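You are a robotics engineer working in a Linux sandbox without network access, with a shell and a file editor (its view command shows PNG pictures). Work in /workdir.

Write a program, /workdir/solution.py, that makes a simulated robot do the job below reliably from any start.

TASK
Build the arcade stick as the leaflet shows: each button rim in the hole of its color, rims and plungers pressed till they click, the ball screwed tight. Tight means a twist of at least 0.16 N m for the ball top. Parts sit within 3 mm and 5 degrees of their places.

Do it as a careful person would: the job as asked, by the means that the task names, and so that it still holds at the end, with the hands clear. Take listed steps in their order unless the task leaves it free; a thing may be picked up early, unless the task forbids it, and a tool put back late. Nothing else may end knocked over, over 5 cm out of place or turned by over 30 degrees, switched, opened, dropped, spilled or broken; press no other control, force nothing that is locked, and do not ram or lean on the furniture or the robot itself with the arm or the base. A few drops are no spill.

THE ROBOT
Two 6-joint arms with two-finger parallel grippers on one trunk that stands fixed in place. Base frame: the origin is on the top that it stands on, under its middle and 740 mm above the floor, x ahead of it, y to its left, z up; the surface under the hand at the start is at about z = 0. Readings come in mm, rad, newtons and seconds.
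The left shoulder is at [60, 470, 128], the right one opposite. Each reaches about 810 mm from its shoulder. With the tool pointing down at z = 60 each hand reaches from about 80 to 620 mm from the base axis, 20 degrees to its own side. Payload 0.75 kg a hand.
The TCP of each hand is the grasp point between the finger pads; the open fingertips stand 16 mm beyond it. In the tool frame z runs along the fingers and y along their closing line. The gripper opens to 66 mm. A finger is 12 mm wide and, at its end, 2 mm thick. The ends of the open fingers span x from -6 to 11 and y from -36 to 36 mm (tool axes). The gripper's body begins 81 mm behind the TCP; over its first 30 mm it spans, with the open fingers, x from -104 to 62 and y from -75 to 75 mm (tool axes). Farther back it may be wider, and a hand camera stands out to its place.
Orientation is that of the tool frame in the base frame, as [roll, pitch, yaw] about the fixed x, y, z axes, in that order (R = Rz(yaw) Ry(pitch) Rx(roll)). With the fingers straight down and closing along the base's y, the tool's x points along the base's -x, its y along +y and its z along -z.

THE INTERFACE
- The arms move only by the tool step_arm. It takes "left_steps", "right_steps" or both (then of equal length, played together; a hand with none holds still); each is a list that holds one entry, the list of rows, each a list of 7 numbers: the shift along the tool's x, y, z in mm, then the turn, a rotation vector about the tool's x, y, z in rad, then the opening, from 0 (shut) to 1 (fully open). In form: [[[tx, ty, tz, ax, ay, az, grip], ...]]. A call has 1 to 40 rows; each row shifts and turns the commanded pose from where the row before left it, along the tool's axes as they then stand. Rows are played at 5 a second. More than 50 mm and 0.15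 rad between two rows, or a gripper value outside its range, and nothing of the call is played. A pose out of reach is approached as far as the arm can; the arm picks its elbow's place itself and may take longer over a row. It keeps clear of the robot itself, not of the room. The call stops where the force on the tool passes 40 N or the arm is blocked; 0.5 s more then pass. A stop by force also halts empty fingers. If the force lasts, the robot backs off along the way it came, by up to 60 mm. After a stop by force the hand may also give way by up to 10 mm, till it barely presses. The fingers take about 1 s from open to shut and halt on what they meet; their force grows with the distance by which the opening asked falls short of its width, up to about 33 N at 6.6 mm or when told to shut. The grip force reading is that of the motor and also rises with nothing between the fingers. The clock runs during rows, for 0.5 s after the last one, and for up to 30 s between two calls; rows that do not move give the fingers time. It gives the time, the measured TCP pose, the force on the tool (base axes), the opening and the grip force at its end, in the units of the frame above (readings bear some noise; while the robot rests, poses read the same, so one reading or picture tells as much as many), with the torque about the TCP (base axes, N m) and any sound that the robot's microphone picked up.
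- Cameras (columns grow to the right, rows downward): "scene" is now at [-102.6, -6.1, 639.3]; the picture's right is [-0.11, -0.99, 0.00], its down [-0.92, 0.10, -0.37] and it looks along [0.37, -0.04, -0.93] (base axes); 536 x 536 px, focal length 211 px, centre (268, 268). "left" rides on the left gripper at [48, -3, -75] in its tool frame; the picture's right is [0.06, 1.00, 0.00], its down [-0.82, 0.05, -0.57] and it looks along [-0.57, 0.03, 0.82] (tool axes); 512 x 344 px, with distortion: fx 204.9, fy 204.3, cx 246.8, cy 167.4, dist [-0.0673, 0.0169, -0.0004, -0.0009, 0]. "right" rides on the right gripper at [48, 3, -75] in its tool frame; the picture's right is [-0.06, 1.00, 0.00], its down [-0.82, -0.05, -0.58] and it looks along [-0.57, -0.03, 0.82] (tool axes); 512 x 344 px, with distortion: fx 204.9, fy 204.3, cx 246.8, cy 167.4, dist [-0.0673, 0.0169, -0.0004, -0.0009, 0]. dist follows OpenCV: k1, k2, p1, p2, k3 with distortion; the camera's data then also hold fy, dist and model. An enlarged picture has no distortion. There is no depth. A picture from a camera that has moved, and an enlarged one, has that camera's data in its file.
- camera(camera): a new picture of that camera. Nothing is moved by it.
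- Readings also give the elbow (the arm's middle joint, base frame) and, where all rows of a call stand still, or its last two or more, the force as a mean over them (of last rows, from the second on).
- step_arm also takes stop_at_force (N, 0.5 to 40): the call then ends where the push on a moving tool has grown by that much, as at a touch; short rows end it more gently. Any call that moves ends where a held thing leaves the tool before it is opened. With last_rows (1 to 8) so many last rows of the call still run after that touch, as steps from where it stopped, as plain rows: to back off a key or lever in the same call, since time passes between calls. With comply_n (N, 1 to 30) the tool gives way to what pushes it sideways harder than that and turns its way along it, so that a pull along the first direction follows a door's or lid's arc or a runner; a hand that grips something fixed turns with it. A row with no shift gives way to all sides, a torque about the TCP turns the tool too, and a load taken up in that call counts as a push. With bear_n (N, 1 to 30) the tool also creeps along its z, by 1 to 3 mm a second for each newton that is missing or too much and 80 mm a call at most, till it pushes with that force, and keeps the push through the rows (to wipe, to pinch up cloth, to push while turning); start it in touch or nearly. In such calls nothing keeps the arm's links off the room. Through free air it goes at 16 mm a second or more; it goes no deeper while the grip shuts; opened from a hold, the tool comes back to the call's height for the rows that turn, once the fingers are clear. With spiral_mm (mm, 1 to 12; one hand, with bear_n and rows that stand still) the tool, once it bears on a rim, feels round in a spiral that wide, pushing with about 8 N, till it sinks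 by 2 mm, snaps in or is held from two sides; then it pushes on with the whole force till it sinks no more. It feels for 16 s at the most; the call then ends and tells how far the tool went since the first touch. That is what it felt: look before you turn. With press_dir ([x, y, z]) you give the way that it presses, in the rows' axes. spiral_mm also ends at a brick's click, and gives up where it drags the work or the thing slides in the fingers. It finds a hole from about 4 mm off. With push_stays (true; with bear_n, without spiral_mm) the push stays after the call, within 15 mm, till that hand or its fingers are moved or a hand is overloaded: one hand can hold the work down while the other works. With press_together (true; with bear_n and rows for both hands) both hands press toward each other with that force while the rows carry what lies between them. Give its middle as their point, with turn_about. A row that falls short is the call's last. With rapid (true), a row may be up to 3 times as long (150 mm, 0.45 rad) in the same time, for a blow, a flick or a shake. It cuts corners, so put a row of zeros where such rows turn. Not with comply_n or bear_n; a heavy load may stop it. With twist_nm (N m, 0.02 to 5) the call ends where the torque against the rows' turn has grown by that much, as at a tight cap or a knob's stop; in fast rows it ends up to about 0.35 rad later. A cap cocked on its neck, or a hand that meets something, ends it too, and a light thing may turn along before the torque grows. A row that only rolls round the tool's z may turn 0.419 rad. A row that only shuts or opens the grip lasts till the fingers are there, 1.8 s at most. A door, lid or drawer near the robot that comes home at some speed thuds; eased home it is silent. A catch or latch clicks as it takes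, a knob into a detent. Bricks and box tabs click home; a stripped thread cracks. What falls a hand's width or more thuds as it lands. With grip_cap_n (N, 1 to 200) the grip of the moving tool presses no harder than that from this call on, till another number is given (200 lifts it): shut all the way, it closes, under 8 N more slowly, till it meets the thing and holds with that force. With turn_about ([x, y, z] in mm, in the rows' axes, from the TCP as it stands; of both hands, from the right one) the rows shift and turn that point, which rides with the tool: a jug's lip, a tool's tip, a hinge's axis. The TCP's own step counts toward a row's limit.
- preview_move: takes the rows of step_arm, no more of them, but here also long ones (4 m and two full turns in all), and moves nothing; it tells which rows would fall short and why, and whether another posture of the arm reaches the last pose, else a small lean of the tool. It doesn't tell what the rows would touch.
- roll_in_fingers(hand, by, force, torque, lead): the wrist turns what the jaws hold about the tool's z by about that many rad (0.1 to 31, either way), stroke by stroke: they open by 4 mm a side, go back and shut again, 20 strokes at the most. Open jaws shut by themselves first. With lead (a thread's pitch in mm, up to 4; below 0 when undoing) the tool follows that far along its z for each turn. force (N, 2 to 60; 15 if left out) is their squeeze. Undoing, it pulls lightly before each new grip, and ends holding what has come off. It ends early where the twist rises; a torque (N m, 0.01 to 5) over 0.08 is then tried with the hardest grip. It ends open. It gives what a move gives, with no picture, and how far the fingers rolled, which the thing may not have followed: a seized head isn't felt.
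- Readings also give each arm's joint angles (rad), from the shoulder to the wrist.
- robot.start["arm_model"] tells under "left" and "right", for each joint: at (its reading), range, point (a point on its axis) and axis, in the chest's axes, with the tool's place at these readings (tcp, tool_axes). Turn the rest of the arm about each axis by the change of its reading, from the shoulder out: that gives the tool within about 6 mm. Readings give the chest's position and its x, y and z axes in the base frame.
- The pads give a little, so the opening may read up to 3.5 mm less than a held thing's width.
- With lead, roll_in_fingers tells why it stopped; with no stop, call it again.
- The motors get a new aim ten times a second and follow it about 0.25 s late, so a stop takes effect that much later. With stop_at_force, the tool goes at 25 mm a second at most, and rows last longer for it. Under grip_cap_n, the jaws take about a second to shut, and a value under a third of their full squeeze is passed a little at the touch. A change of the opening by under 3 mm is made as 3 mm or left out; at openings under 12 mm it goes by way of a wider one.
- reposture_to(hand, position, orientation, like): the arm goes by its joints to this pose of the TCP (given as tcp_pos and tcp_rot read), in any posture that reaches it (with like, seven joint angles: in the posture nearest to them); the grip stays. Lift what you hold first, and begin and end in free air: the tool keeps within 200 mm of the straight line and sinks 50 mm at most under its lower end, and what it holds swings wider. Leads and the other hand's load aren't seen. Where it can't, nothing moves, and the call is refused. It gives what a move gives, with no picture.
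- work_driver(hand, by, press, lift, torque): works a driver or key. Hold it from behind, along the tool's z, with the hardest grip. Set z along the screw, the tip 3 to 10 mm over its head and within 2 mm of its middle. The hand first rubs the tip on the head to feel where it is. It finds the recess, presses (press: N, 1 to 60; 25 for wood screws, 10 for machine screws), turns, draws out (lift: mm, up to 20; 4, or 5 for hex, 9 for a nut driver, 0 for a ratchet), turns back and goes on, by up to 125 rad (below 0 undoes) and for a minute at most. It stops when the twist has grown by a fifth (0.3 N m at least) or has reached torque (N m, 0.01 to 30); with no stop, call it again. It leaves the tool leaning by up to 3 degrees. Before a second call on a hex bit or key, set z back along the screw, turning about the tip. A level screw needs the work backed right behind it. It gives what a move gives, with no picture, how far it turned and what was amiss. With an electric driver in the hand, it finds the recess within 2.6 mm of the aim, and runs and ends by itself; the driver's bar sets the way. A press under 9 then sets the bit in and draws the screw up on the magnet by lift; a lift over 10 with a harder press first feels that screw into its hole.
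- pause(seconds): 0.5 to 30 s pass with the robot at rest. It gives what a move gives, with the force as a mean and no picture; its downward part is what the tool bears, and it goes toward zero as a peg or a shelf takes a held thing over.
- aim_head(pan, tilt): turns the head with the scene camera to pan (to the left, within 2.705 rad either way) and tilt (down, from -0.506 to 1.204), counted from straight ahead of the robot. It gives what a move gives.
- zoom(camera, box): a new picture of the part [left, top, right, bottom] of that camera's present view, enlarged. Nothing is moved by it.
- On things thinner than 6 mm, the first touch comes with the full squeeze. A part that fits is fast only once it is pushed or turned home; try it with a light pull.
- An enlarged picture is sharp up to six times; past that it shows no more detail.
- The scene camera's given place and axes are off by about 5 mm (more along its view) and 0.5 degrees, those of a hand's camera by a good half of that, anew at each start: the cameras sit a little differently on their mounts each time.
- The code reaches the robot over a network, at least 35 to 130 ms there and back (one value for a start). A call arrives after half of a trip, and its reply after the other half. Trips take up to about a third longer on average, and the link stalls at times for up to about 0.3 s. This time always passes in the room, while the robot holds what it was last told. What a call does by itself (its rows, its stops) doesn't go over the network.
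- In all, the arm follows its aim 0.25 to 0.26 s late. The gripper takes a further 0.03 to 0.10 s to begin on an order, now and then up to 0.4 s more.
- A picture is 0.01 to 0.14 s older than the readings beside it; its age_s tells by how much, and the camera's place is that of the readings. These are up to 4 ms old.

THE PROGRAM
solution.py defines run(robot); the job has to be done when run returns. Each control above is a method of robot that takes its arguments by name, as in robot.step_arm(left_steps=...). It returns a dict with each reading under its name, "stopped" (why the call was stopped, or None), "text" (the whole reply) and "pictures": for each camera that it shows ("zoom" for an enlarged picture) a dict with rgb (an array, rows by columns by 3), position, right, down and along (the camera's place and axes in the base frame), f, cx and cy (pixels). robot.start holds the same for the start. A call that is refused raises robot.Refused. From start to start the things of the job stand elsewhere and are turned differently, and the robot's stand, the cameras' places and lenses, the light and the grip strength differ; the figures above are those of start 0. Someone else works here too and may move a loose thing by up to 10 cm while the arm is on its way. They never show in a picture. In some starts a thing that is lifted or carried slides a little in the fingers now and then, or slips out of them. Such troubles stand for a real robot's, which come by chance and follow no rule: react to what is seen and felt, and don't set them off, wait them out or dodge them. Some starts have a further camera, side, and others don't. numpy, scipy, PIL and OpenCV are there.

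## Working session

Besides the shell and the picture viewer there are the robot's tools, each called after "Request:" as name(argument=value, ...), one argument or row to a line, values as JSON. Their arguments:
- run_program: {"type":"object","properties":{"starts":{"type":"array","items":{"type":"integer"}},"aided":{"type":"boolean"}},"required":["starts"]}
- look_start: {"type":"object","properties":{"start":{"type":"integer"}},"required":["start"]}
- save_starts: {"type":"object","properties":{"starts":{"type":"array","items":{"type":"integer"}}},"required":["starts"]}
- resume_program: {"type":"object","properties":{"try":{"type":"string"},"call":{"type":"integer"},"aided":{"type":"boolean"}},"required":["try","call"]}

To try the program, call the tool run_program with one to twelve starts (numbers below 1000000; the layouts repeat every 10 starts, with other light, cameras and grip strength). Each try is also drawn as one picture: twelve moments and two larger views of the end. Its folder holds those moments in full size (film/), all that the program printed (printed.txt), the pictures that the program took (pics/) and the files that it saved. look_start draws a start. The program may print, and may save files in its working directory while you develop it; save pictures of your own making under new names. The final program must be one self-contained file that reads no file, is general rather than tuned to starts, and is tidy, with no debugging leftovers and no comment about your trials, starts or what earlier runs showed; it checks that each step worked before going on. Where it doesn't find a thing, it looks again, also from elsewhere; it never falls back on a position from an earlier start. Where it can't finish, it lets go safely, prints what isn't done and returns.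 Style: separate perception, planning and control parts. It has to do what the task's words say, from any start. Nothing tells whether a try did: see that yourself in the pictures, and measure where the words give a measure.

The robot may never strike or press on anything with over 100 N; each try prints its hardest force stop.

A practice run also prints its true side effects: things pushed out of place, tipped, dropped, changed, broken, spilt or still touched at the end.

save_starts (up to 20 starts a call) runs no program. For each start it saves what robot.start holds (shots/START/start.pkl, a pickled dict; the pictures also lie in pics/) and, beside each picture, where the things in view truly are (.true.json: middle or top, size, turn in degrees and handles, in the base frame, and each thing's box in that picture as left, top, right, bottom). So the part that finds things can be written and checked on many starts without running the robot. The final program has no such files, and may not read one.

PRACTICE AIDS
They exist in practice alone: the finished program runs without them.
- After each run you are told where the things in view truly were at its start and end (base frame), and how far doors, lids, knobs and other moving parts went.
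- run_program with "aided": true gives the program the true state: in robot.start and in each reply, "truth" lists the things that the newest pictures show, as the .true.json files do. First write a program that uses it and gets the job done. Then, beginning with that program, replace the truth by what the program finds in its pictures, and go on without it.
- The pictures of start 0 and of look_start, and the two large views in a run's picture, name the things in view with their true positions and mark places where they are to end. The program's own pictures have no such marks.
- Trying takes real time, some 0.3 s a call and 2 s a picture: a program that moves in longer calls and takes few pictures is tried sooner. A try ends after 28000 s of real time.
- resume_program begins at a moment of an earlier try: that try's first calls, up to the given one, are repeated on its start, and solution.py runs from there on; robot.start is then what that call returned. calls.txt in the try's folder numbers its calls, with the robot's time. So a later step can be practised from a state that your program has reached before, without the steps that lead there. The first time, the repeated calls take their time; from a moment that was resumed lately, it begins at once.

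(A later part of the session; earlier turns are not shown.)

View /workdir/a.png

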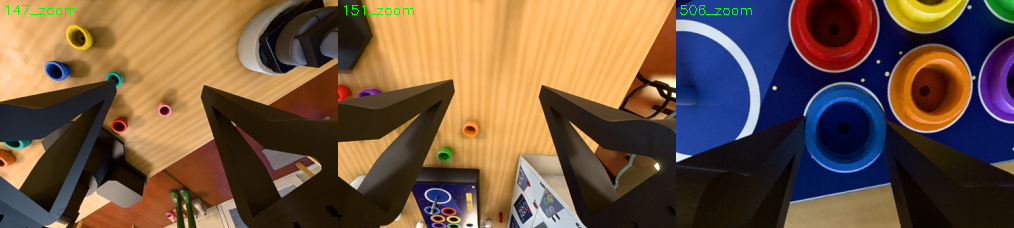

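```bash
cd /workdir && ls && wc -l src/* && cat build.sh && cat src/a_head.py src/b_kit.py
```

```text
__pycache__
a.png
b.png
build.sh
c.png
cal.pkl
core.py
dev.py
devrun.py
ed.py
exp1.py
exp2.py
fit1.pkl
fit1.py
full.py
m0.png
m1.png
mk.py
montage.py
offl.py
old
pics
plot.py
runs
shots
solution.py
src
start0
summ.py
t_arm.py
t_ball.py
t_ball2.py
t_black.py
t_cal.py
t_cal2.py
t_cal3.py
t_case.py
t_case2.py
t_cast.py
t_col.py
t_fing.py
t_fing2.py
t_fric.py
t_fric2.py
t_fric3.py
t_hollow.py
t_id.py
t_id2.py
t_id3.py
t_id4.py
t_ins.py
t_j.py
t_k.py
t_k2.py
t_k3.py
t_lab.py
t_leaf.py
t_leaf2.py
t_multi.py
t_plan.py
t_r2.py
t_rec.py
t_rec2.py
t_ring.py
t_route.py
t_self.py
t_self2.py
t_shape.py
t_slide.py
t_sp.py
t_str.py
t_sv.py
t_sv2.py
t_tri.py
t_tri2.py
tile.py
tri.pkl
truth.py
   77 src/a_head.py
  118 src/b_kit.py
  231 src/c_view.py
  138 src/d_outline.py
  164 src/e_find.py
  193 src/f_bench.py
  147 src/k_arm.py
   77 src/l_room.py
  204 src/m_plan.py
  203 src/p_hand.py
  174 src/q_scout.py
  309 src/r_job.py
   11 src/z_run.py
 2046 total
#!/bin/bash
cd /workdir; cat src/[a-z]_*.py > core.py
"""Builds the arcade stick kit: rims, plungers, dust cover, sleeve and ball.

Lengths are in mm, angles in rad.  A pose is a 4 x 4 matrix.  The "world" is the base frame
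as the case anchors it: each hand learns from its own pictures of the case how its true pose
differs from its readings.  The file has four parts: the kit, perception, planning, control.
"""
from contextlib import suppress
from dataclasses import dataclass
from functools import lru_cache

import cv2
import numpy as np
from scipy.ndimage import grey_dilation, maximum_filter1d
from scipy.optimize import lsq_linear
from scipy.spatial.transform import Rotation

UP = np.array([0.0, 0.0, 1.0])


def unit(v):
    return np.asarray(v, float) / np.linalg.norm(v, axis=-1, keepdims=True)


def turn(vector):
    return cv2.Rodrigues(np.asarray(vector, float))[0]


def turn_vector(matrix):
    return Rotation.from_matrix(matrix).as_rotvec()


def turn_onto(axis, other):
    """The smallest turn that lays one unit vector on another."""
    normal = np.cross(axis, other)
    sine = np.linalg.norm(normal)
    return turn(normal * np.arctan2(sine, axis @ other) / max(sine, 1e-12))


def pose(position=(0, 0, 0), axes=np.eye(3)):
    result = np.eye(4)
    result[:3, :3], result[:3, 3] = axes, position
    return result


def inverse(frame):
    return pose(-frame[:3, :3].T @ frame[:3, 3], frame[:3, :3].T)


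def apply(frame, points):
    return np.asarray(points, float) @ frame[:3, :3].T + frame[:3, 3]


def nudge(frame, change):
    """The pose shifted by change[:3] and turned about its own origin by change[3:]."""
    return pose(frame[:3, 3] + change[:3], turn(change[3:]) @ frame[:3, :3])


def difference(frame, other):
    """The change that nudges the other pose onto this one."""
    return np.r_[frame[:3, 3] - other[:3, 3], turn_vector(frame[:3, :3] @ other[:3, :3].T)]


def wrap(angle):
    return (angle + np.pi) % (2 * np.pi) - np.pi


def heading(angle):
    return np.array([np.cos(angle), np.sin(angle), 0.0])


def azimuth(v):
    return float(np.arctan2(v[1], v[0]))


def read_tool(reply, side):
    axes = Rotation.from_euler("xyz", reply[side + "_tcp_rot"]).as_matrix()
    return pose(reply[side + "_tcp_pos"], axes)


def across(axis):
    """Two unit vectors at right angles to the axis and to each other; the first one is level."""
    first = unit(np.cross(UP, axis) if abs(axis[2]) < 0.999 else np.cross([0, 1, 0], axis))
    return first, np.cross(axis, first)


def along_axis(foot, axis=UP):
    """The pose of a round part from the middle of its foot and its axis."""
    return pose(foot, np.column_stack([*across(unit(axis)), unit(axis)]))


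def circle(radius, height, count=48):
    angles = np.linspace(0, 2 * np.pi, count, endpoint=False)
    return np.stack([radius * np.cos(angles), radius * np.sin(angles), 0 * angles + height], -1)


# ----------------------------------------------------------------------------------------------
# The kit.  The case's frame lies in the middle of its top, x toward the buttons, z up.
# ----------------------------------------------------------------------------------------------

CASE_TOP = 52.0
CASE_HALF = np.array([149.0, 91.0])
HOLES = {"teal": (112, 62), "pink": (68, 62), "green": (80, 8), "yellow": (32, 12),
         "red": (-16, 2), "purple": (76, -42), "orange": (28, -38), "blue": (-20, -48)}
SMALL = ("teal", "pink")
SHAFT, SHAFT_TOP = np.array([-96.0, -18.0, 0.0]), 42.0
# Hue in degrees and saturation of the colors.
TINTS = {"teal": (174, 0.75), "pink": (341, 0.42), "green": (117, 0.7), "yellow": (49, 0.87),
         "red": (2, 0.85), "purple": (277, 0.68), "orange": (26, 0.9), "blue": (216, 0.78),
         "white": (40, 0.05)}
# The white circles printed on the top: middle, radius, width of the line, the color inside.
CIRCLES = [(xy, 19.0 if name in SMALL else 22.0, 1.2, name) for name, xy in HOLES.items()]
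CIRCLES.append((SHAFT[:2], 33.5, 5.0, "blue"))
# The leaflet is a wedge; its frame lies in the middle of its front foot, x away from the reader.
LEAFLET_HALF, LEAFLET_DEPTH, LEAFLET_TOP = 210.0, 220.0, np.array([132.0, 270.0])
UPWARD, OUTWARD, DOWNWARD = (0, 1), (1, 0), (0, -1)


@dataclass(eq=False)
class Kind:
    """A sort of part.  All are round; their frame lies in the middle of the foot."""
    name: str
    color: str
    pieces: list             # convex pieces, each by the (radius, height) of its corners
    creases: list            # edges inside the silhouette: radius, height, the way they face
    hold: float              # the fingertips stay this far above the foot
    band: float = None       # the height of a grey band
    either_way: bool = False

    def __post_init__(self):
        corners = [corner for piece in self.pieces for corner in piece]
        self.radius, self.height = np.max(corners, axis=0)
        self.points = np.concatenate([circle(r, h, 24) for r, h in corners])
        self.middle = UP * self.height / 2


def rim_kind(color):
    r = 14.5 if color in SMALL else 17.5
    flange, body = [(r, 16), (r, 23), (r - 1, 24)], [(r - 5.1, 0), (r - 3.1, 2.7), (r - 3.1, 16)]
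    creases = [(r - 1, 24, UPWARD), (r - 4, 24, UPWARD), (r - 5.1, 0, DOWNWARD)]
    return Kind(color + " rim", color, [flange, body], creases, hold=17.0)


def plunger_kind(color, r):
    body = [(r - 1.1, 0), (r, 2), (r, 20), (r - 1.3, 22)]
    creases = [(r, 2.2, OUTWARD), (r, 5.8, OUTWARD)]
    return Kind(color + " plunger", color, [body], creases, hold=12.0, band=4.0)


RIMS = {color: rim_kind(color) for color in HOLES}
BLACK, WHITE = plunger_kind("black", 8.8), plunger_kind("white", 11.95)
COVER = Kind("dust cover", "black", [[(18.9, 0), (18.9, 3.5)]], [], hold=-1.2, either_way=True)
SLEEVE = Kind("sleeve", "red", [[(7.45, 0), (7.45, 28)]], [(5.9, 28, UPWARD), (5.9, 0, DOWNWARD)],
              hold=13.0, either_way=True)
BALL_CENTRE = 15.1
BALL = Kind("ball", "red", [[(17.5 * np.sin(a), BALL_CENTRE - 17.5 * np.cos(a))
                             for a in np.linspace(0.53, np.pi, 21)]], [], hold=6.0)
KINDS = [*RIMS.values(), BLACK, WHITE, COVER, SLEEVE, BALL]


@dataclass(eq=False)
class Step:
    """A step of the leaflet: a kind of part, and where in the case's frame its foot is to end."""
    kind: Kind
    where: str
    seat: np.ndarray
    entry: float             # this far above its seat, the foot meets what takes it
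    drop: float              # the fingers bring it down to this far above its seat

    def __str__(self):
        return f"{self.kind.name} {self.where}"


STEPS = [Step(RIMS[color], "in its hole", np.r_[xy, -16.0], 16, 2.5) for color, xy in HOLES.items()]
STEPS += [Step(BLACK if color in SMALL else WHITE, f"in the {color} rim", np.r_[xy, -7.0], 15, 5.5)
          for color, xy in HOLES.items()]
STEPS += [Step(kind, "on the shaft", SHAFT + UP * height, SHAFT_TOP - height, drop)
          for kind, height, drop in ((COVER, 0.0, 3), (SLEEVE, 3.5, 2), (BALL, 32.5, 6.8))]
TWIST = 0.38   # N m at the wrist: well over the 0.16 that the ball needs, with the joint's friction


@dataclass(eq=False)
class Part:
    kind: Kind
    frame: np.ndarray

    @property
    def points(self):
        return apply(self.frame, self.kind.points)

    @property
    def middle(self):
        return apply(self.frame, self.kind.middle)

    def flipped(self):
        return Part(self.kind, self.frame @ pose(2 * self.kind.middle, np.diag([1.0, -1, -1])))
```

```bash
cd /workdir && cat src/k_arm.py src/l_room.py
```

```text
# ----------------------------------------------------------------------------------------------
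# Planning
# ----------------------------------------------------------------------------------------------

def facing(yaw, lean=0.0):
    """Tool axes: fingers down, the camera looking toward yaw; lean tips the fingers that way."""
    return turn(UP * yaw) @ turn([0, -lean, 0]) @ np.diag([-1.0, 1, -1])


def tools_at(point, local, yaws, leans):
    """For all these yaws and leans, the poses that put a point of the tool's frame on a point."""
    turned = [facing(yaw, lean) for lean in leans for yaw in yaws]
    return np.array([pose(point - axes @ local, axes) for axes in turned])


def raised(tools, height):
    return pose(UP * height) @ tools


def angle_about(axis, first, second):
    return np.arctan2(np.sum(np.cross(first, second) * axis, -1), np.sum(first * second, -1))


class Arm:
    """An arm's geometry, and how its true pose differs from its readings.

    The errors are six joint offsets, the camera's shift and turn, the base's shift and tilt."""

    SPREAD = np.r_[[0.03] * 3, [0.06] * 3, [3.5] * 3, [0.006] * 3, 15, 15, 1, [0.005] * 2]
    STIFFNESS = 1000 * np.array([500, 500, 500, 120, 120, 120])   # N mm for each rad

    def __init__(self, start, side):
        model = start["arm_model"][side]
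        joints = np.array([*(model["point"][k] for k in (1, 3, 5)), model["tcp"]])
        self.links = np.linalg.norm(np.diff(joints, axis=0), axis=1)
        self.shoulder = joints[0] + start["chest position"]
        self.mount = inverse(read_tool(start, side)) @ View(start["pictures"][side]).camera
        self.errors = np.zeros(len(self.SPREAD))

    @property
    def base(self):
        return nudge(pose(self.shoulder), np.r_[self.errors[12:], 0]) @ pose(-self.shoulder)

    @property
    def foot(self):
        return apply(self.base, self.shoulder) * [1, 1, 0]

    def joints(self, tools):
        """A point on each of the six joints' axes, and their directions, with the elbow up."""
        upper, fore, hand = self.links
        along = tools[..., :3, 2]
        wrist = tools[..., :3, 3] - hand * along
        span = wrist - self.shoulder
        stretch = np.linalg.norm(span, axis=-1, keepdims=True)
        out = unit(span * [1, 1, 0])
        rise = np.arcsin(span[..., 2:] / stretch) + np.arccos(
            np.clip((upper ** 2 + stretch ** 2 - fore ** 2) / (2 * upper * stretch), -1, 1))
        elbow = self.shoulder + upper * (np.cos(rise) * out + np.sin(rise) * UP)
        normal, forearm = np.cross(UP, out), unit(wrist - elbow)
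        return ([self.shoulder, self.shoulder, elbow, wrist, wrist, wrist],
                [UP, normal, normal, forearm, unit(np.cross(forearm, along)), along])

    def bends(self, tools):
        """Stretch, forearm roll, wrist pitch and wrist roll at these true poses."""
        tools = inverse(self.base) @ tools
        pivots, (_, normal, _, forearm, hinge, along) = self.joints(tools)
        return (np.linalg.norm(pivots[3] - self.shoulder, axis=-1),
                angle_about(forearm, normal, hinge), angle_about(hinge, forearm, along),
                angle_about(along, hinge, tools[..., :3, 1]))

    def usage(self, tools):
        """How near these poses bring a joint to its end: 0 when far from it, 1 when just short."""
        stretch, twist, pitch, roll = self.bends(tools)
        return np.max([0 * roll, (stretch - 500) / 88, (240 - stretch) / 75, (0.65 - pitch) / 0.37,
                       (pitch - 1.75) / 0.3, (abs(twist) - 0.7) / 1.2, (abs(roll) - 2.45) / 0.4],
                      axis=0)

    def strain(self, tools):
        used = self.usage(tools)
        return np.where(used < 1, 3 * used ** 2, BARRED)

    def offset(self, tool, offsets):
        for pivot, axis, angle in reversed(list(zip(*self.joints(tool), offsets))):
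            spin = turn(axis * angle)
            tool = pose(pivot - spin @ pivot, spin) @ tool
        return tool

    def slopes(self, tool, point):
        """How the turn of each joint shifts a point that rides with the tool, and turns it."""
        return np.transpose([np.r_[np.cross(axis, point - pivot), axis]
                             for pivot, axis in zip(*self.joints(tool))])

    def joint_motion(self, first, last):
        """How far each joint turns between two poses that lie close together."""
        change = difference(last, first)
        midway = nudge(first, change / 2)
        return np.linalg.lstsq(self.slopes(midway, midway[:3, 3]), change, rcond=1e-5)[0]

    def over(self, goal, height, slant=0.12):
        """A pose above the goal and a little inward, so that shoulder and elbow only sink to it."""
        inward = unit((self.shoulder - goal[:3, 3]) * [1, 1, 0])
        return pose(height * (UP + slant * inward)) @ goal

    def onward(self, tool, goal, swing):
        """The pose nearest to the goal with shoulder and elbow not rising, and the base going on
        with its swing.  The wrist makes up for them, unless that would lean the hand much."""
        weights = np.array([6, 6, 1, 90, 90, 30])
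        ways, whole = np.r_[swing, 1, 1, 0, 0, 0], self.joint_motion(tool, goal)
        bounds = np.where(ways > 0.5, -whole, -np.inf), np.where(ways < -0.5, -whole, np.inf)
        fit = lsq_linear(weights[:, None] * self.slopes(goal, apply(goal, [0, 0, 22])), np.zeros(6),
                         bounds, method="bvls")
        return self.offset(goal, fit.x) if np.linalg.norm(fit.fun) < 2.6 else goal

    def lags(self, reading, ways):
        """How far the soft joints stay behind their aims, when they move these ways (-1 to 1)."""
        reach = np.linalg.norm((self.joints(reading)[0][3] - self.shoulder)[:2])
        sag = np.array([0, 0.58 - reach / 245, -0.42, 0, 0, 0])
        friction = np.array([0.17, 0.05 + reach / 400, 0.42, 0.15, 0.22, 0.15])
        return np.radians(sag + ways * friction)

    def pressing(self, command, point, force):
        """The command, led on so far that a point of the tool presses down with this force more."""
        levers = -self.slopes(command, apply(command, point))[2]
        return self.offset(command, force * levers / self.STIFFNESS)

    def true(self, reading):
        return self.base @ self.offset(reading, self.errors[:6])

    def reading_for(self, tool):
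        return self.offset(inverse(self.base) @ tool, -self.errors[:6])

    def camera(self, tool):
        return tool @ pose(self.errors[6:9], turn(self.errors[9:12])) @ self.mount

    def calibrate(self, case, sightings):
        """Fits the errors to sightings of the case's circles; gives each one's typical miss."""
        def misses(errors):
            self.errors = errors
            return [circle_misses(inverse(case) @ self.camera(self.true(reading)), rays, owners)
                    for reading, rays, owners in sightings]

        for soft in (20.0, 2.0, 0.3):
            self.errors = robust_fit(lambda errors: np.concatenate(misses(errors)), self.errors,
                                     self.SPREAD, soft, 1.8)
        return [float(np.median(np.abs(each))) for each in misses(self.errors)]


PINCH = np.array([4.0, 0.0, 12.0])   # where the ends of the pads hold a part, in the tool's frame
TIPS = np.array([4.0, 0.0, 16.0])


def box_points(low, high, step):
    spans = [np.linspace(a, b, int((b - a) / step) + 2) for a, b in zip(low, high)]
    return np.stack(np.meshgrid(*spans), -1).reshape(-1, 3)


def finger_points(gap):
    """Points on the fingers when they stand this far apart, in the tool's frame."""
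    points = []
    for back in (0, 4, 8, 14, 20, 28, 36, 46, 58, 70, 85):
        near, far = 9 + 0.19 * back, -1 - 0.38 * back
        thick, thin = 2 + min(0.47 * back, 26), 2 + 0.11 * back
        for x, y in ((near, 0), (near, thick), (far, thin), ((near + far) / 2, (thick + thin) / 2)):
            points += [(x, sign * (gap / 2 + y), 16 - back) for sign in (-1, 1)]
    return np.array(points)


BODY_POINTS = np.vstack([box_points((-45, -75, -125), (40, 75, -81), 28),
                         box_points((-104, -25, -111), (-60, 25, -81), 28),
                         box_points((-115, -25, -160), (-115, 25, -111), 28),
                         box_points((-35, -35, -235), (35, 35, -160), 45),
                         [(x, y, z) for x, z in ((65, -63), (78, -82), (48, -75), (60, -120))
                          for y in (-24, 0, 24)]])


CLOSE = ((2, -2), (4, -2), (8, -2))
CLEAR = ((6, 4), (16, 9), (30, 20))
WIDE = ((8, 12), (20, 24), (34, 34))


def glide(first, last, step=30.0, long_way=False):
    """Poses on the straight way to the last one, turning about the vertical as asked."""
    spin = wrap(azimuth(last[:3, 1]) - azimuth(first[:3, 1]))
    spin -= long_way * np.copysign(2 * np.pi, spin)
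    tip = turn_vector(first[:3, :3].T @ turn(-UP * spin) @ last[:3, :3])
    shift = last[:3, 3] - first[:3, 3]
    count = int(max(np.linalg.norm(shift) / step, np.linalg.norm([spin, *tip]) / 0.115)) + 1
    return [pose(first[:3, 3] + share * shift,
                 turn(UP * spin * share) @ first[:3, :3] @ turn(tip * share))
            for share in np.arange(1, count + 1) / count]


def leg(arm, first, last):
    """The straight way to a pose, turning that way round which spares the wrist its end."""
    def leap(tools):
        return np.abs(np.diff(arm.bends(np.array([first, *tools]))[3])).max()

    short = glide(first, last)
    return short if leap(short) < np.pi else glide(first, last, long_way=True)


def plan_route(arm, room, local, first, last):
    """The cheapest of several ways between two poses."""
    inward = -np.sign(arm.foot[1])
    lowest = max(first[2, 3], last[2, 3])
    ways = [[first, last]]
    for height in [lowest] + [z for z in (110, 140, 175, 220) if z > lowest + 10]:
        vias = [pose(arm.foot + 310 * heading(bearing) + UP * height, facing(bearing))
                for bearing in (0.3 * inward, 0.8 * inward)]
        ways += [[first, via, last] for via in vias]
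        for slant in (0.1, 0.9):
            start, end = (arm.over(tool, height - tool[2, 3], slant) for tool in (first, last))
            ways += [[first, start, *via, end, last] for via in ([], vias[:1], vias[1:])]
    routes = [np.array([tool for a, b in zip(way, way[1:]) if np.abs(a - b).max() > 1e-6
                        for tool in leg(arm, a, b) + [b]] or [last]) for way in ways]

    def cost(tools):
        used = arm.usage(tools)
        excess = max(used.max() - max(1.05, arm.usage(first) + 0.02), 0)
        return np.sum(0.6 * used ** 2 + room.crowding(tools, local, WIDE) + 0.3) + BARRED * excess

    return min(routes, key=cost)
```

```bash
cd /workdir && cat src/m_plan.py
```

```text
YAWS = np.arange(24) * np.pi / 12
LEANS = np.radians(np.arange(-172.5, 181, 7.5))
HOVER = 52.0
SPARE = 16.0   # by so much the open fingers stand wider than a part
BALL_GRIP = np.array([0.0, 0.0, 7.0])
OPEN_HAND = np.vstack([BODY_POINTS, finger_points(66)])


def in_sight(distance):
    """A point of the tool's frame that the camera sees well, at this distance."""
    return np.array([48, 0, -75]) + distance * np.array([-0.24, 0, 0.97])


def calibration_poses(arm, room, case, count):
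    """Poses that look at the case from postures as unlike as can be, in order of wrist roll."""
    tools = np.concatenate([tools_at(case[:3, 3], in_sight(distance), YAWS,
                                     (-0.5, -0.25, 0.05, 0.35, 0.6)) for distance in (190, 260)])
    tools = tools[arm.strain(tools) + room.crowding(tools, OPEN_HAND, ((38, 35),)) < 2.0]
    if len(tools) < count:
        return tools
    traits = np.column_stack(arm.bends(tools)) / [110, 0.4, 0.4, 1.2]
    chosen = [int(np.argmax(traits[:, 3]))]
    while len(chosen) < count:
        apart = np.linalg.norm(traits[:, None] - traits[chosen], axis=2).min(axis=1)
        chosen.append(int(np.argmax(apart)))
    return tools[sorted(chosen, key=lambda k: traits[k, 3])]


def search_points(bench):
    """A coarse grid over the table and the case's top, where parts may lie."""
    points = PLACES[110:440:15, 130:680:15].reshape(-1, 3)
    return points + UP * (10 + CASE_TOP * bench.on_case(points))[:, None]


def lookouts(arm, lens, room, blinds, points):
    """Poses to search from, and for each one the points that its camera has a good view of."""
    spots = [np.array([x, y, 10.0]) for x in range(40, 601, 70) for y in range(-480, 481, 80)]
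    tools = np.concatenate([tools_at(spot, in_sight(255), YAWS[::3], (-0.15, 0.25))
                            for spot in spots if np.linalg.norm(spot - arm.foot) < 620])
    tools = tools[arm.strain(tools) < 2.2]
    tools = tools[room.crowding(tools, OPEN_HAND, ((36, 35),)) == 0]
    corners = points[:, None] + circle(26, 0, 6)
    sights = []
    for tool in tools:
        lens.camera = arm.camera(tool)
        rays = lens.camera[:3, 3] - points
        clear = [blinds.gaps(points + share * rays, 0) > 0 for share in (0.06, 0.15, 0.4)]
        sights.append(lens.sees(lens.project(corners)).all(axis=1) & np.all(clear, axis=0)
                      & (unit(rays)[:, 2] > 0.7))
    return tools, np.array(sights).reshape(len(tools), len(points))


@lru_cache(None)
def grips(kind):
    """Poses of the tool in a part's frame, by lean and yaw.

    An upright hand holds the ball on the wrist's axis, so that it can turn it."""
    if kind is BALL:
        return np.array([tools_at(UP * BALL_CENTRE, [3, 0, 9] if lean else BALL_GRIP, YAWS, [lean])
                         for lean in LEANS])
    rows = []
    for lean in LEANS:
        corner = 4 * abs(np.cos(lean)) + 5 * abs(np.sin(lean))
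        height = kind.hold + corner if abs(lean) < 1.8 else kind.height - 10 - corner
        rows.append(tools_at(UP * height, PINCH, YAWS, [lean]))
    return np.array(rows)


def opening_for(kind, spare=SPARE):
    return 2 * kind.radius + spare


@dataclass
class Move:
    """One arm takes a part with one of its grips, and brings it to a goal with another yaw."""
    part: Part
    arm: Arm
    pick: np.ndarray
    place: np.ndarray
    goal: Part
    cost: float
    final: bool = False
    spare: float = SPARE


class Planner:
    """Weighs the ways of taking hold of a part: by the joints' strain, the room around, the lean
    of the hand, and how low that brings its camera."""

    STOPOVER = 9.0

    def __init__(self, arms, bench, without=None):
        self.arms, self.bench = arms, bench
        self.room = bench.room([arm.foot for arm in arms], without)
        self.clutter = bench.clutter()

    def costs(self, arm, tools, gap, hover=HOVER):
        costs = np.full(tools.shape[:-2], BARRED)
        usable = (tools[..., 2, 2] < -0.5) & (abs(tools[..., 2, 1]) < 0.14)
        costs[usable] = np.maximum(arm.strain(tools[usable]),
                                   arm.strain(raised(tools[usable], hover)))
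        usable = costs < BARRED
        if usable.any():
            tools = tools[usable]
            for local, margins in ((finger_points(gap), CLOSE), (BODY_POINTS, CLEAR)):
                costs[usable] += self.room.crowding(tools, local, margins)
                costs[usable] += np.minimum(self.clutter.crowding(tools, local, margins) / 2, 10)
            costs[usable] += 11.5 * (1 + tools[:, 2, 2]) + 12 * ramp(-tools[:, 2, 0], 0.55, 0.87)
        return costs

    def grip_costs(self, part, spare=SPARE, hover=HOVER):
        """The cost of each grip of a part, by arm, lean and yaw."""
        tools, gap = part.frame @ grips(part.kind), opening_for(part.kind, spare)
        return np.array([self.costs(arm, tools, gap, hover) for arm in self.arms])

    def stopovers(self, part, goal, lying):
        """Ways of setting a part down on the table in between, each with a cost of its detour."""
        def detour(spot):
            return (np.linalg.norm(spot - part.middle) + np.linalg.norm(spot - goal.middle)) / 250

        poses = stances(part.kind, 0.0)[:1]
        if lying and part.kind not in (BALL, COVER):
            poses += [Part(part.kind, along_axis(UP * part.kind.radius, heading(yaw)))
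                      for yaw in YAWS[::3]]
        return [(Part(part.kind, pose(spot) @ each.frame), self.STOPOVER + detour(spot))
                for spot in sorted(self.bench.free_spots(), key=detour)[:90] for each in poses]

    def next_move(self, part, step, spare):
        """The first move of the cheapest chain that brings the part to the step's place.

        To take it, the fingers open wider than it is by spare."""
        goal = self.bench.seated(step, step.drop)
        ways = [part, part.flipped()] if part.kind.either_way and part.frame[2, 2] < 0.5 else [part]
        starts = np.array([self.grip_costs(way, spare) for way in ways])
        first = starts.min(axis=(0, 3))
        stops, tolls = [goal], np.zeros(1)
        tables = [self.grip_costs(goal, 8, step.entry - step.drop + 40)]
        if part.kind is BALL:
            tables[0][:, LEANS != 0] = BARRED
        if (first + tables[0].min(axis=2)).min() > first.min() + self.STOPOVER + 4:
            more = self.stopovers(part, goal, part.frame[2, 2] < 0.9)
            stops, tolls = stops + [stop for stop, _ in more], np.array([0] + [t for _, t in more])
            tables += [self.grip_costs(stop) for stop in stops[1:]]
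        best = np.array(tables).min(axis=3)
        onward = np.r_[0, np.full(len(stops) - 1, np.inf)]
        for _ in range(3):
            after = (best + onward[:, None, None]).min(axis=0)
            onward[1:] = tolls[1:] + (best[1:] + after).min(axis=(1, 2), initial=np.inf)
        totals = first + best + onward[:, None, None]
        if totals.min() >= BARRED:
            return None
        stop, arm, lean = np.unravel_index(np.argmin(totals), totals.shape)
        way, yaw = np.unravel_index(np.argmin(starts[:, arm, lean]), (len(ways), len(YAWS)))
        pick = ways[way].frame @ grips(part.kind)[lean, yaw]
        places = stops[stop].frame @ grips(part.kind)[lean]
        rolls = self.arms[arm].bends(np.array([pick, *places]))[3]
        handy = -1.5 if part.kind is BALL and stop == 0 else rolls[0]
        place = places[np.argmin(tables[stop][arm, lean] + 0.2 * abs(rolls[1:] - handy))]
        part.frame = ways[way].frame
        return Move(part, self.arms[arm], pick, place, stops[stop], totals.min(), stop == 0, spare)

    def putting_down(self, arm, held, tool):
        """A move that sets a held part on the table nearby, upright if the grip allows it."""
        part, options = Part(held.kind, tool @ held.frame), []
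        for stop, toll in self.stopovers(part, part, True):
            tools = np.array([stop.frame @ pose(axes=turn(UP * yaw)) for yaw in YAWS])
            tools = tools @ inverse(held.frame)
            costs = self.costs(arm, tools, opening_for(held.kind)) + toll - 5 * stop.frame[2, 2]
            options.append(Move(part, arm, tool, tools[np.argmin(costs)], stop, costs.min()))
        return min((move for move in options if move.cost < BARRED), key=lambda move: move.cost,
                   default=None)

    def ball_grip(self, ball):
        """The arm and the upright pose in which its hand can best turn the ball on the shaft."""
        tools = ball.frame @ grips(BALL)[LEANS == 0][0]
        costs = [self.costs(arm, tools, opening_for(BALL, 12))
                 + 0.2 * abs(arm.bends(tools)[3] + 1.5) for arm in self.arms]
        return self.cheapest(costs, tools)

    def cheapest(self, costs, tools):
        arm, k = np.unravel_index(np.argmin(costs), np.shape(costs))
        return (self.arms[arm], tools[k]) if np.min(costs) < BARRED else (None, None)

    def roll_range(self, arm, tool, gap):
        """The least and the greatest angle to which the wrist can roll from this pose."""
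        now = arm.bends(tool)[3]
        ends = []
        for end in (-2.5, 2.5):
            angles = np.linspace(now, end, 30)
            tools = np.array([tool @ pose(axes=turn(UP * (angle - now))) for angle in angles])
            free = np.cumprod(self.costs(arm, tools, gap, 20) < BARRED).sum()
            ends.append(angles[max(free - 1, 0)])
        return ends

    def fingertip_press(self, top, gap, last_arm, near):
        """The arm and the pose in which its fingertips, this far apart, press best on a point."""
        tools = np.concatenate([tools_at(top, TIPS + [4 * np.clip(lean / 0.15, -1, 1), 0, 0], YAWS,
                                         [lean]) for lean in LEANS[abs(LEANS) < 0.7]])
        costs = [self.costs(arm, tools, gap, 30) + 2 * arm.strain(tools)
                 + (0.5 * abs(arm.bends(tools)[3] - arm.bends(near)[3]) if arm is last_arm else 4)
                 for arm in self.arms]
        return self.cheapest(costs, tools)
```

```bash
cd /workdir && cat src/p_hand.py src/q_scout.py
```

```text
# ----------------------------------------------------------------------------------------------
# Control
# ----------------------------------------------------------------------------------------------

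class Trouble(Exception):
    """A step did not work."""


class CaseLost(Trouble):
    """The case is not where it was."""


class Stuck(Exception):
    """Trying again would not help."""


class Hand:
    """Moves one arm to true poses, and takes pictures with its camera."""

    SPAN = 66.0

    def __init__(self, robot, side):
        self.robot, self.side = robot, side
        self.arm = Arm(robot.start, side)
        self.lens = View(robot.start["pictures"][side])
        self.hide_fingers(self.lens, read_tool(robot.start, side), self.SPAN)
        self.gap, self.snaps = self.SPAN, 0
        self.note(robot.start)
        self.command, self.adrift = self.reading, True
        self.ways = np.zeros(6)   # the way in which each joint is being led
        self.trim = np.zeros(6)   # by how much more each joint lags than the arm's model tells
        self.held = None          # the part in the fingers, in the tool's frame

    def note(self, reply):
        self.reply = reply
        self.reading = read_tool(reply, self.side)
        self.width = reply[self.side + "_gripper_width"]
        self.force = np.array(reply[self.side + "_ft_force"], float)
        self.angles = list(reply[self.side + "_joint angles"])
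        self.twist = -self.reading[:3, 2] @ reply[self.side + "_ft_torque"]
        self.listen(reply)

    def listen(self, reply):
        self.snaps += "snap" in reply["text"].partition("heard")[2]

    @property
    def tool(self):
        return self.arm.true(self.reading)

    @property
    def wrist(self):
        return self.arm.bends(self.tool)[3]

    @property
    def load(self):
        return Part(self.held.kind, self.tool @ self.held.frame)

    def carrying(self, goal, near):
        """The pose, near the given one, that brings the held part to the goal."""
        axes = turn_onto(near[:3, :3] @ self.held.frame[:3, 2], goal.frame[:3, 2]) @ near[:3, :3]
        return pose(goal.frame[:3, 3] - axes @ self.held.frame[:3, 3], axes)

    def play(self, aims, **options):
        """Leads the command through these poses; tells if it got to the end."""
        for at in range(0, len(aims), 40):
            rows = []
            for aim in aims[at:at + 40]:
                step, self.command = inverse(self.command) @ aim, aim
                rows.append([*step[:3, 3].tolist(), *turn_vector(step[:3, :3]).tolist(),
                             self.gap / self.SPAN])
            self.note(self.robot.step_arm(**{self.side + "_steps": [rows]}, **options))
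            if self.reply["stopped"] or "short by" in self.reply["text"]:
                self.lose_track()
                return False
        return True

    def lose_track(self):
        self.command, self.adrift, self.trim = self.reading, True, np.zeros(6)

    def anchor(self):
        """In free air: makes the robot's commanded pose and the one kept here the same again."""
        if self.adrift:
            angles = Rotation.from_matrix(self.command[:3, :3]).as_euler("xyz")
            with suppress(self.robot.Refused):
                self.note(self.robot.reposture_to(
                    hand=self.side, position=self.command[:3, 3].tolist(),
                    orientation=angles.tolist(), like=self.angles))
                self.adrift = False

    def command_for(self, reading):
        return self.arm.offset(reading, self.arm.lags(reading, self.ways) + self.trim)

    def lead(self, tools, bias=0):
        """Leads the joints through these poses, each by as much as it will lag.

        Joints that turn back first take up their slack.  A bias keeps one leaning that way."""
        last, aims = self.reading, [self.command]
        for k, tool in enumerate(tools):
            reading, before = self.arm.reading_for(tool), self.ways
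            self.ways = np.clip(before + bias + self.arm.joint_motion(last, reading) / 0.001, -1, 1)
            turned = np.abs(self.ways - before) > 0.9
            self.trim = self.trim * ~turned
            for each in [last] * int(k == 0 and turned[:3].any()) + [reading]:
                aims += glide(aims[-1], self.command_for(each), 45)
            last = reading
        return self.play(aims[1:])

    def follow(self, tools):
        self.trim = np.zeros(6)
        return self.lead(tools)

    def creep(self, goal, touching=False):
        """One short move.  What the arm falls short by goes into the trim for the next one."""
        aim = self.arm.onward(self.reading, self.arm.reading_for(goal), self.ways[0])
        bias = 100 * self.ways if touching else np.array([0, 2, 2, 0, 0, 0])
        if not self.lead(glide(self.tool, self.arm.true(aim), 7), bias):
            return False
        gains = np.array([0.3, 0.3, 1, 0.2, 0.2, 0.2]) if touching else 0.6
        short = gains * difference(aim, self.reading)
        self.trim = self.trim + self.arm.joint_motion(self.reading, nudge(self.reading, short))
        return True

    def approach(self, goal, heights):
        """Comes down to the goal in stages, each of which makes the next one more exact."""
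        for height in heights:
            if not self.creep(self.arm.over(goal, height)):
                raise Trouble("the hand was stopped on its way down")

    def sink(self, goal, give, stride=2.5):
        """Goes down in small steps: to the goal, till something snaps, till the force is at its
        limit, or till the command lies by `give` beyond what holds the hand up.  Gives the rest."""
        beyond, snaps = 0.0, self.snaps
        for _ in range(45):
            rest = self.tool[2, 3] - goal[2, 3]
            if rest < 0.7 or self.snaps > snaps or beyond > give:
                break
            aim = raised(goal, max(rest - stride, 0))
            if not self.creep(aim, touching=beyond > 2):
                break
            beyond = max(beyond + self.tool[2, 3] - aim[2, 3] - 0.3, 0)
        return self.tool[2, 3] - goal[2, 3]

    def push(self, stride):
        """Presses ever harder on what the fingertips touch, till it snaps or the force is high."""
        start, snaps = self.command, self.snaps
        for force in range(10, 70, stride):
            self.play([self.arm.pressing(start, TIPS, force)])
            if self.snaps > snaps or self.adrift or np.linalg.norm(self.force) > 32 + stride:
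                break

    def relax(self):
        """Takes the push off what the hand touches, and lets the joints' friction hold it."""
        self.ways, self.trim = np.zeros(6), np.zeros(6)
        if not self.adrift:
            self.play(glide(self.command, self.command_for(self.reading), 20))

    def rise(self, height):
        return self.follow(glide(self.tool, raised(self.tool, height), 10))

    def set_gap(self, gap, relax=True):
        if relax:
            self.relax()
        self.gap = float(np.clip(gap, 0, self.SPAN))
        self.play([self.command])

    def holds(self, kind):
        return abs(self.width - 2 * kind.radius + 2) < 3.5

    def roll(self, by, pace=0.4, **options):
        """Turns the wrist alone; tells if it got to the end."""
        angles = np.linspace(0, by, int(abs(by) / pace) + 2)[1:]
        return self.play([self.command @ pose(axes=turn(UP * a)) for a in angles], **options)

    def tighten(self):
        """Turns on in small steps; tells if the twist is reached and stays."""
        for _ in range(30):
            before = self.twist
            self.roll(0.04 if before < TWIST else 0.01)
            if min(before, self.twist) > TWIST:
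                return True
        return False

    @staticmethod
    def hide_fingers(view, tool, gap):
        points = finger_points(gap)
        for finger in (points[points[:, 1] > 0], points[points[:, 1] < 0]):
            view.hidden |= view.mask(view.silhouette(apply(tool, finger)), view.focal[0] / 80)

    def look(self, points=None):
        """An enlarged picture that takes in these points, or the whole view."""
        self.lens.camera = self.arm.camera(self.tool)
        reply = self.robot.zoom(camera=self.side, box=box_around(self.lens, points))
        self.listen(reply)
        view = View(reply["pictures"]["zoom"])
        view.reading = view.camera @ inverse(self.arm.mount)
        view.camera = self.arm.camera(self.arm.true(view.reading))
        self.hide_fingers(view, self.arm.true(view.reading), max(self.width, 0.1))
        return view

    def look_at(self, point, radius):
        return self.look(point + radius * np.vstack([np.eye(3), -np.eye(3)]))


class Scout:
    """Takes the hands around the table, and finds out with their cameras what is where."""

    def __init__(self, robot):
        self.robot = robot
        self.hands = [Hand(robot, side) for side in ("left", "right")]
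        self.arms = [hand.arm for hand in self.hands]
        self.bench = None

    @property
    def snaps(self):
        return sum(hand.snaps for hand in self.hands)

    def room(self, without=None):
        return self.bench.room([arm.foot for arm in self.arms], without)

    @staticmethod
    def berth(hand):
        return pose(hand.arm.foot + [290, 0, 200], facing(0))

    def park(self, hand):
        if np.linalg.norm(hand.tool[:3, 3] - self.berth(hand)[:3, 3]) > 40:
            self.move(hand, self.berth(hand))

    def move(self, hand, goal):
        hand.anchor()
        local = [BODY_POINTS, finger_points(max(hand.gap, hand.width))]
        local += [hand.held.points[::3]] if hand.held else []
        route = plan_route(hand.arm, self.room(), np.vstack(local), hand.tool, goal)
        if not hand.follow(route):
            raise Trouble(f"the {hand.side} hand did not get to its goal")

    def travel(self, hand, goal):
        """Moves a hand through free air, with the other one out of its way."""
        self.park(self.hands[1 - self.hands.index(hand)])
        self.move(hand, goal)

    def spot_case(self):
        """Roughly where the case stands, as the head sees it with both hands out of the way."""
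        reply = self.robot.camera(camera="scene")
        self.hands[0].listen(reply)
        view = View(reply["pictures"]["scene"])
        return search_case(view, (270, 0), 260, np.radians(np.arange(0, 360, 2)))[0]

    def sight_case(self, hand, tool, case, margin):
        """A view of the whole case, its pose in that view, and whether the two fit well."""
        self.travel(hand, tool)
        hand.play([hand.command] * 2)
        view = hand.look(case_corners(case, margin))
        yaws = azimuth(case[:3, 0]) + np.radians(np.arange(-10, 11, 2))
        seen, _ = search_case(view, case[:2, 3], 60, yaws)
        seen, count = fit_case(view, seen, [15] * 3 + [0.08] * 3, (6, 5, 4, 3, 2, 1.5, 1, 1))
        return view, seen, count > 120

    def calibrate(self, hand):
        """Looks at the case from several postures, and fits the arm's errors to what it sees."""
        case, sightings, misses = self.bench.case, [], []
        hand.arm.errors = 0 * hand.arm.errors
        for tool in calibration_poses(hand.arm, self.room(), case, 8):
            view, seen, good = self.sight_case(hand, tool, case, 10 if len(sightings) < 2 else -10)
            if good:
                pixels, owners = trace_circles(view, seen, 1.0)
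                sightings.append((view.reading, view.rays(pixels) @ view.camera[:3, :3], owners))
                misses = hand.arm.calibrate(case, sightings)
        if len(misses) < 4 or max(misses) > 0.6:
            raise Trouble(f"the {hand.side} hand's views of the case do not agree")

    def get_bearings(self):
        """Finds the case, and calibrates both arms on it."""
        if self.bench:
            self.clear_view()
        self.bench = Bench(self.spot_case())
        for hand in self.hands:
            self.calibrate(hand)
        if self.case_has_moved():
            raise Trouble("the case was moved")

    def clear_view(self):
        for hand in self.hands:
            self.park(hand)

    def case_has_moved(self):
        """Whether the head sees the case elsewhere than it is thought to be; then notes where."""
        self.clear_view()
        case = self.spot_case()
        moved = np.abs(case_corners(case) - case_corners(self.bench.case)).max() > 12
        if moved:
            self.bench.case = case
        return moved

    def refind_case(self):
        """Looks for the case anew: with the head, then with a hand."""
        self.case_has_moved()
        case = self.bench.case
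        for hand in sorted(self.hands, key=lambda hand: abs(hand.arm.foot[1] - case[1, 3])):
            for tool in calibration_poses(hand.arm, self.room(), case, 3):
                _, seen, good = self.sight_case(hand, tool, case, 10)
                if good:
                    return self.bench.move_case(seen)
        raise Trouble("the case was not found")

    def scan(self, hand, colors):
        """One look around: a closer look at each patch that may be a part, and the bare table."""
        view = hand.look()
        labels = label_pixels(view)
        for color in colors:
            for point in self.bench.suspects(view, labels, color):
                kinds = [kind for kind in KINDS if kind.color == color]
                part = recognize(hand.look_at(point, 34), kinds, point, 0.0)
                if part:
                    self.bench.add(part)
        self.bench.take_in(view, labels)

    def search(self, weigh, found, least):
        """Looks around from the poses that show most of what is still wanted, till found() or till
        no pose shows as much as `least`.  weigh(points) tells how much each is wanted at first."""
        points, room = search_points(self.bench), self.room()
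        blinds = self.bench.room([arm.foot for arm in self.arms], guess=False)
        wanted = weigh(points)
        options = [(hand, *lookouts(hand.arm, hand.lens, room, blinds, points))
                   for hand in self.hands]
        last = self.hands[1]
        while not found():
            choices = []
            for hand, tools, sights in options:
                away = np.linalg.norm(tools[:, :3, 3] - hand.tool[:3, 3], axis=1)
                worth = (sights @ wanted) / (1 + away / 900 + 0.7 * (hand is not last))
                k = np.argmax(worth)
                choices.append((worth[k], hand, tools[k], sights[k]))
            worth, last, tool, sight = max(choices, key=lambda choice: choice[0])
            if worth < least:
                return False
            wanted = np.where(sight, 0.08 * wanted, wanted)
            last.gap = last.SPAN
            self.travel(last, tool)
            last.play([last.command])
            missing = {kind.color for kind in self.bench.missing()}
            self.scan(last, [color for color in SEARCH_ORDER if color in missing])
        return True

    def hunt(self, kind, near):
        """Looks for a part that is not known, beginning around the place where it may be.

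        If that fails, looks again at the others of its color: one may have been mistaken."""
        def weigh(points):
            return 0.02 + np.exp(-np.sum((points - near)[:, :2] ** 2, axis=1) / 130 ** 2)

        def found():
            return kind not in self.bench.missing()

        if not self.search(weigh, found, 0.05):
            self.bench.loose = [part for part in self.bench.loose if part.kind.color != kind.color]
            self.search(weigh, found, 0.05)

    def see_case(self, hand, point, radius):
        """A close view around a point, and the case in it.  The bench follows where that moves."""
        view = hand.look_at(point, radius)
        if hand.held:
            view.hidden |= view.mask(view.silhouette(hand.load.points))
        spread = (3, 3, 1.5, 0.008, 0.008, 0.02)
        case, count = fit_case(view, self.bench.case, spread, (4.5, 3, 2, 1))
        if count < max(20, 0.42 * count_in_sight(view, case)):
            raise CaseLost("the case is not where it was")
        self.bench.move_case(case)
        return view, case

    def survey(self):
        bench = self.bench
        self.search(lambda points: 1.0 - bench.on_case(points), lambda: False, 9)
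        bench.place_leaflet()
        self.search(lambda points: 1.0 - bench.on_case(points) - 0.9 * bench.is_bare(points),
                    lambda: not bench.missing(), 0.5)
```

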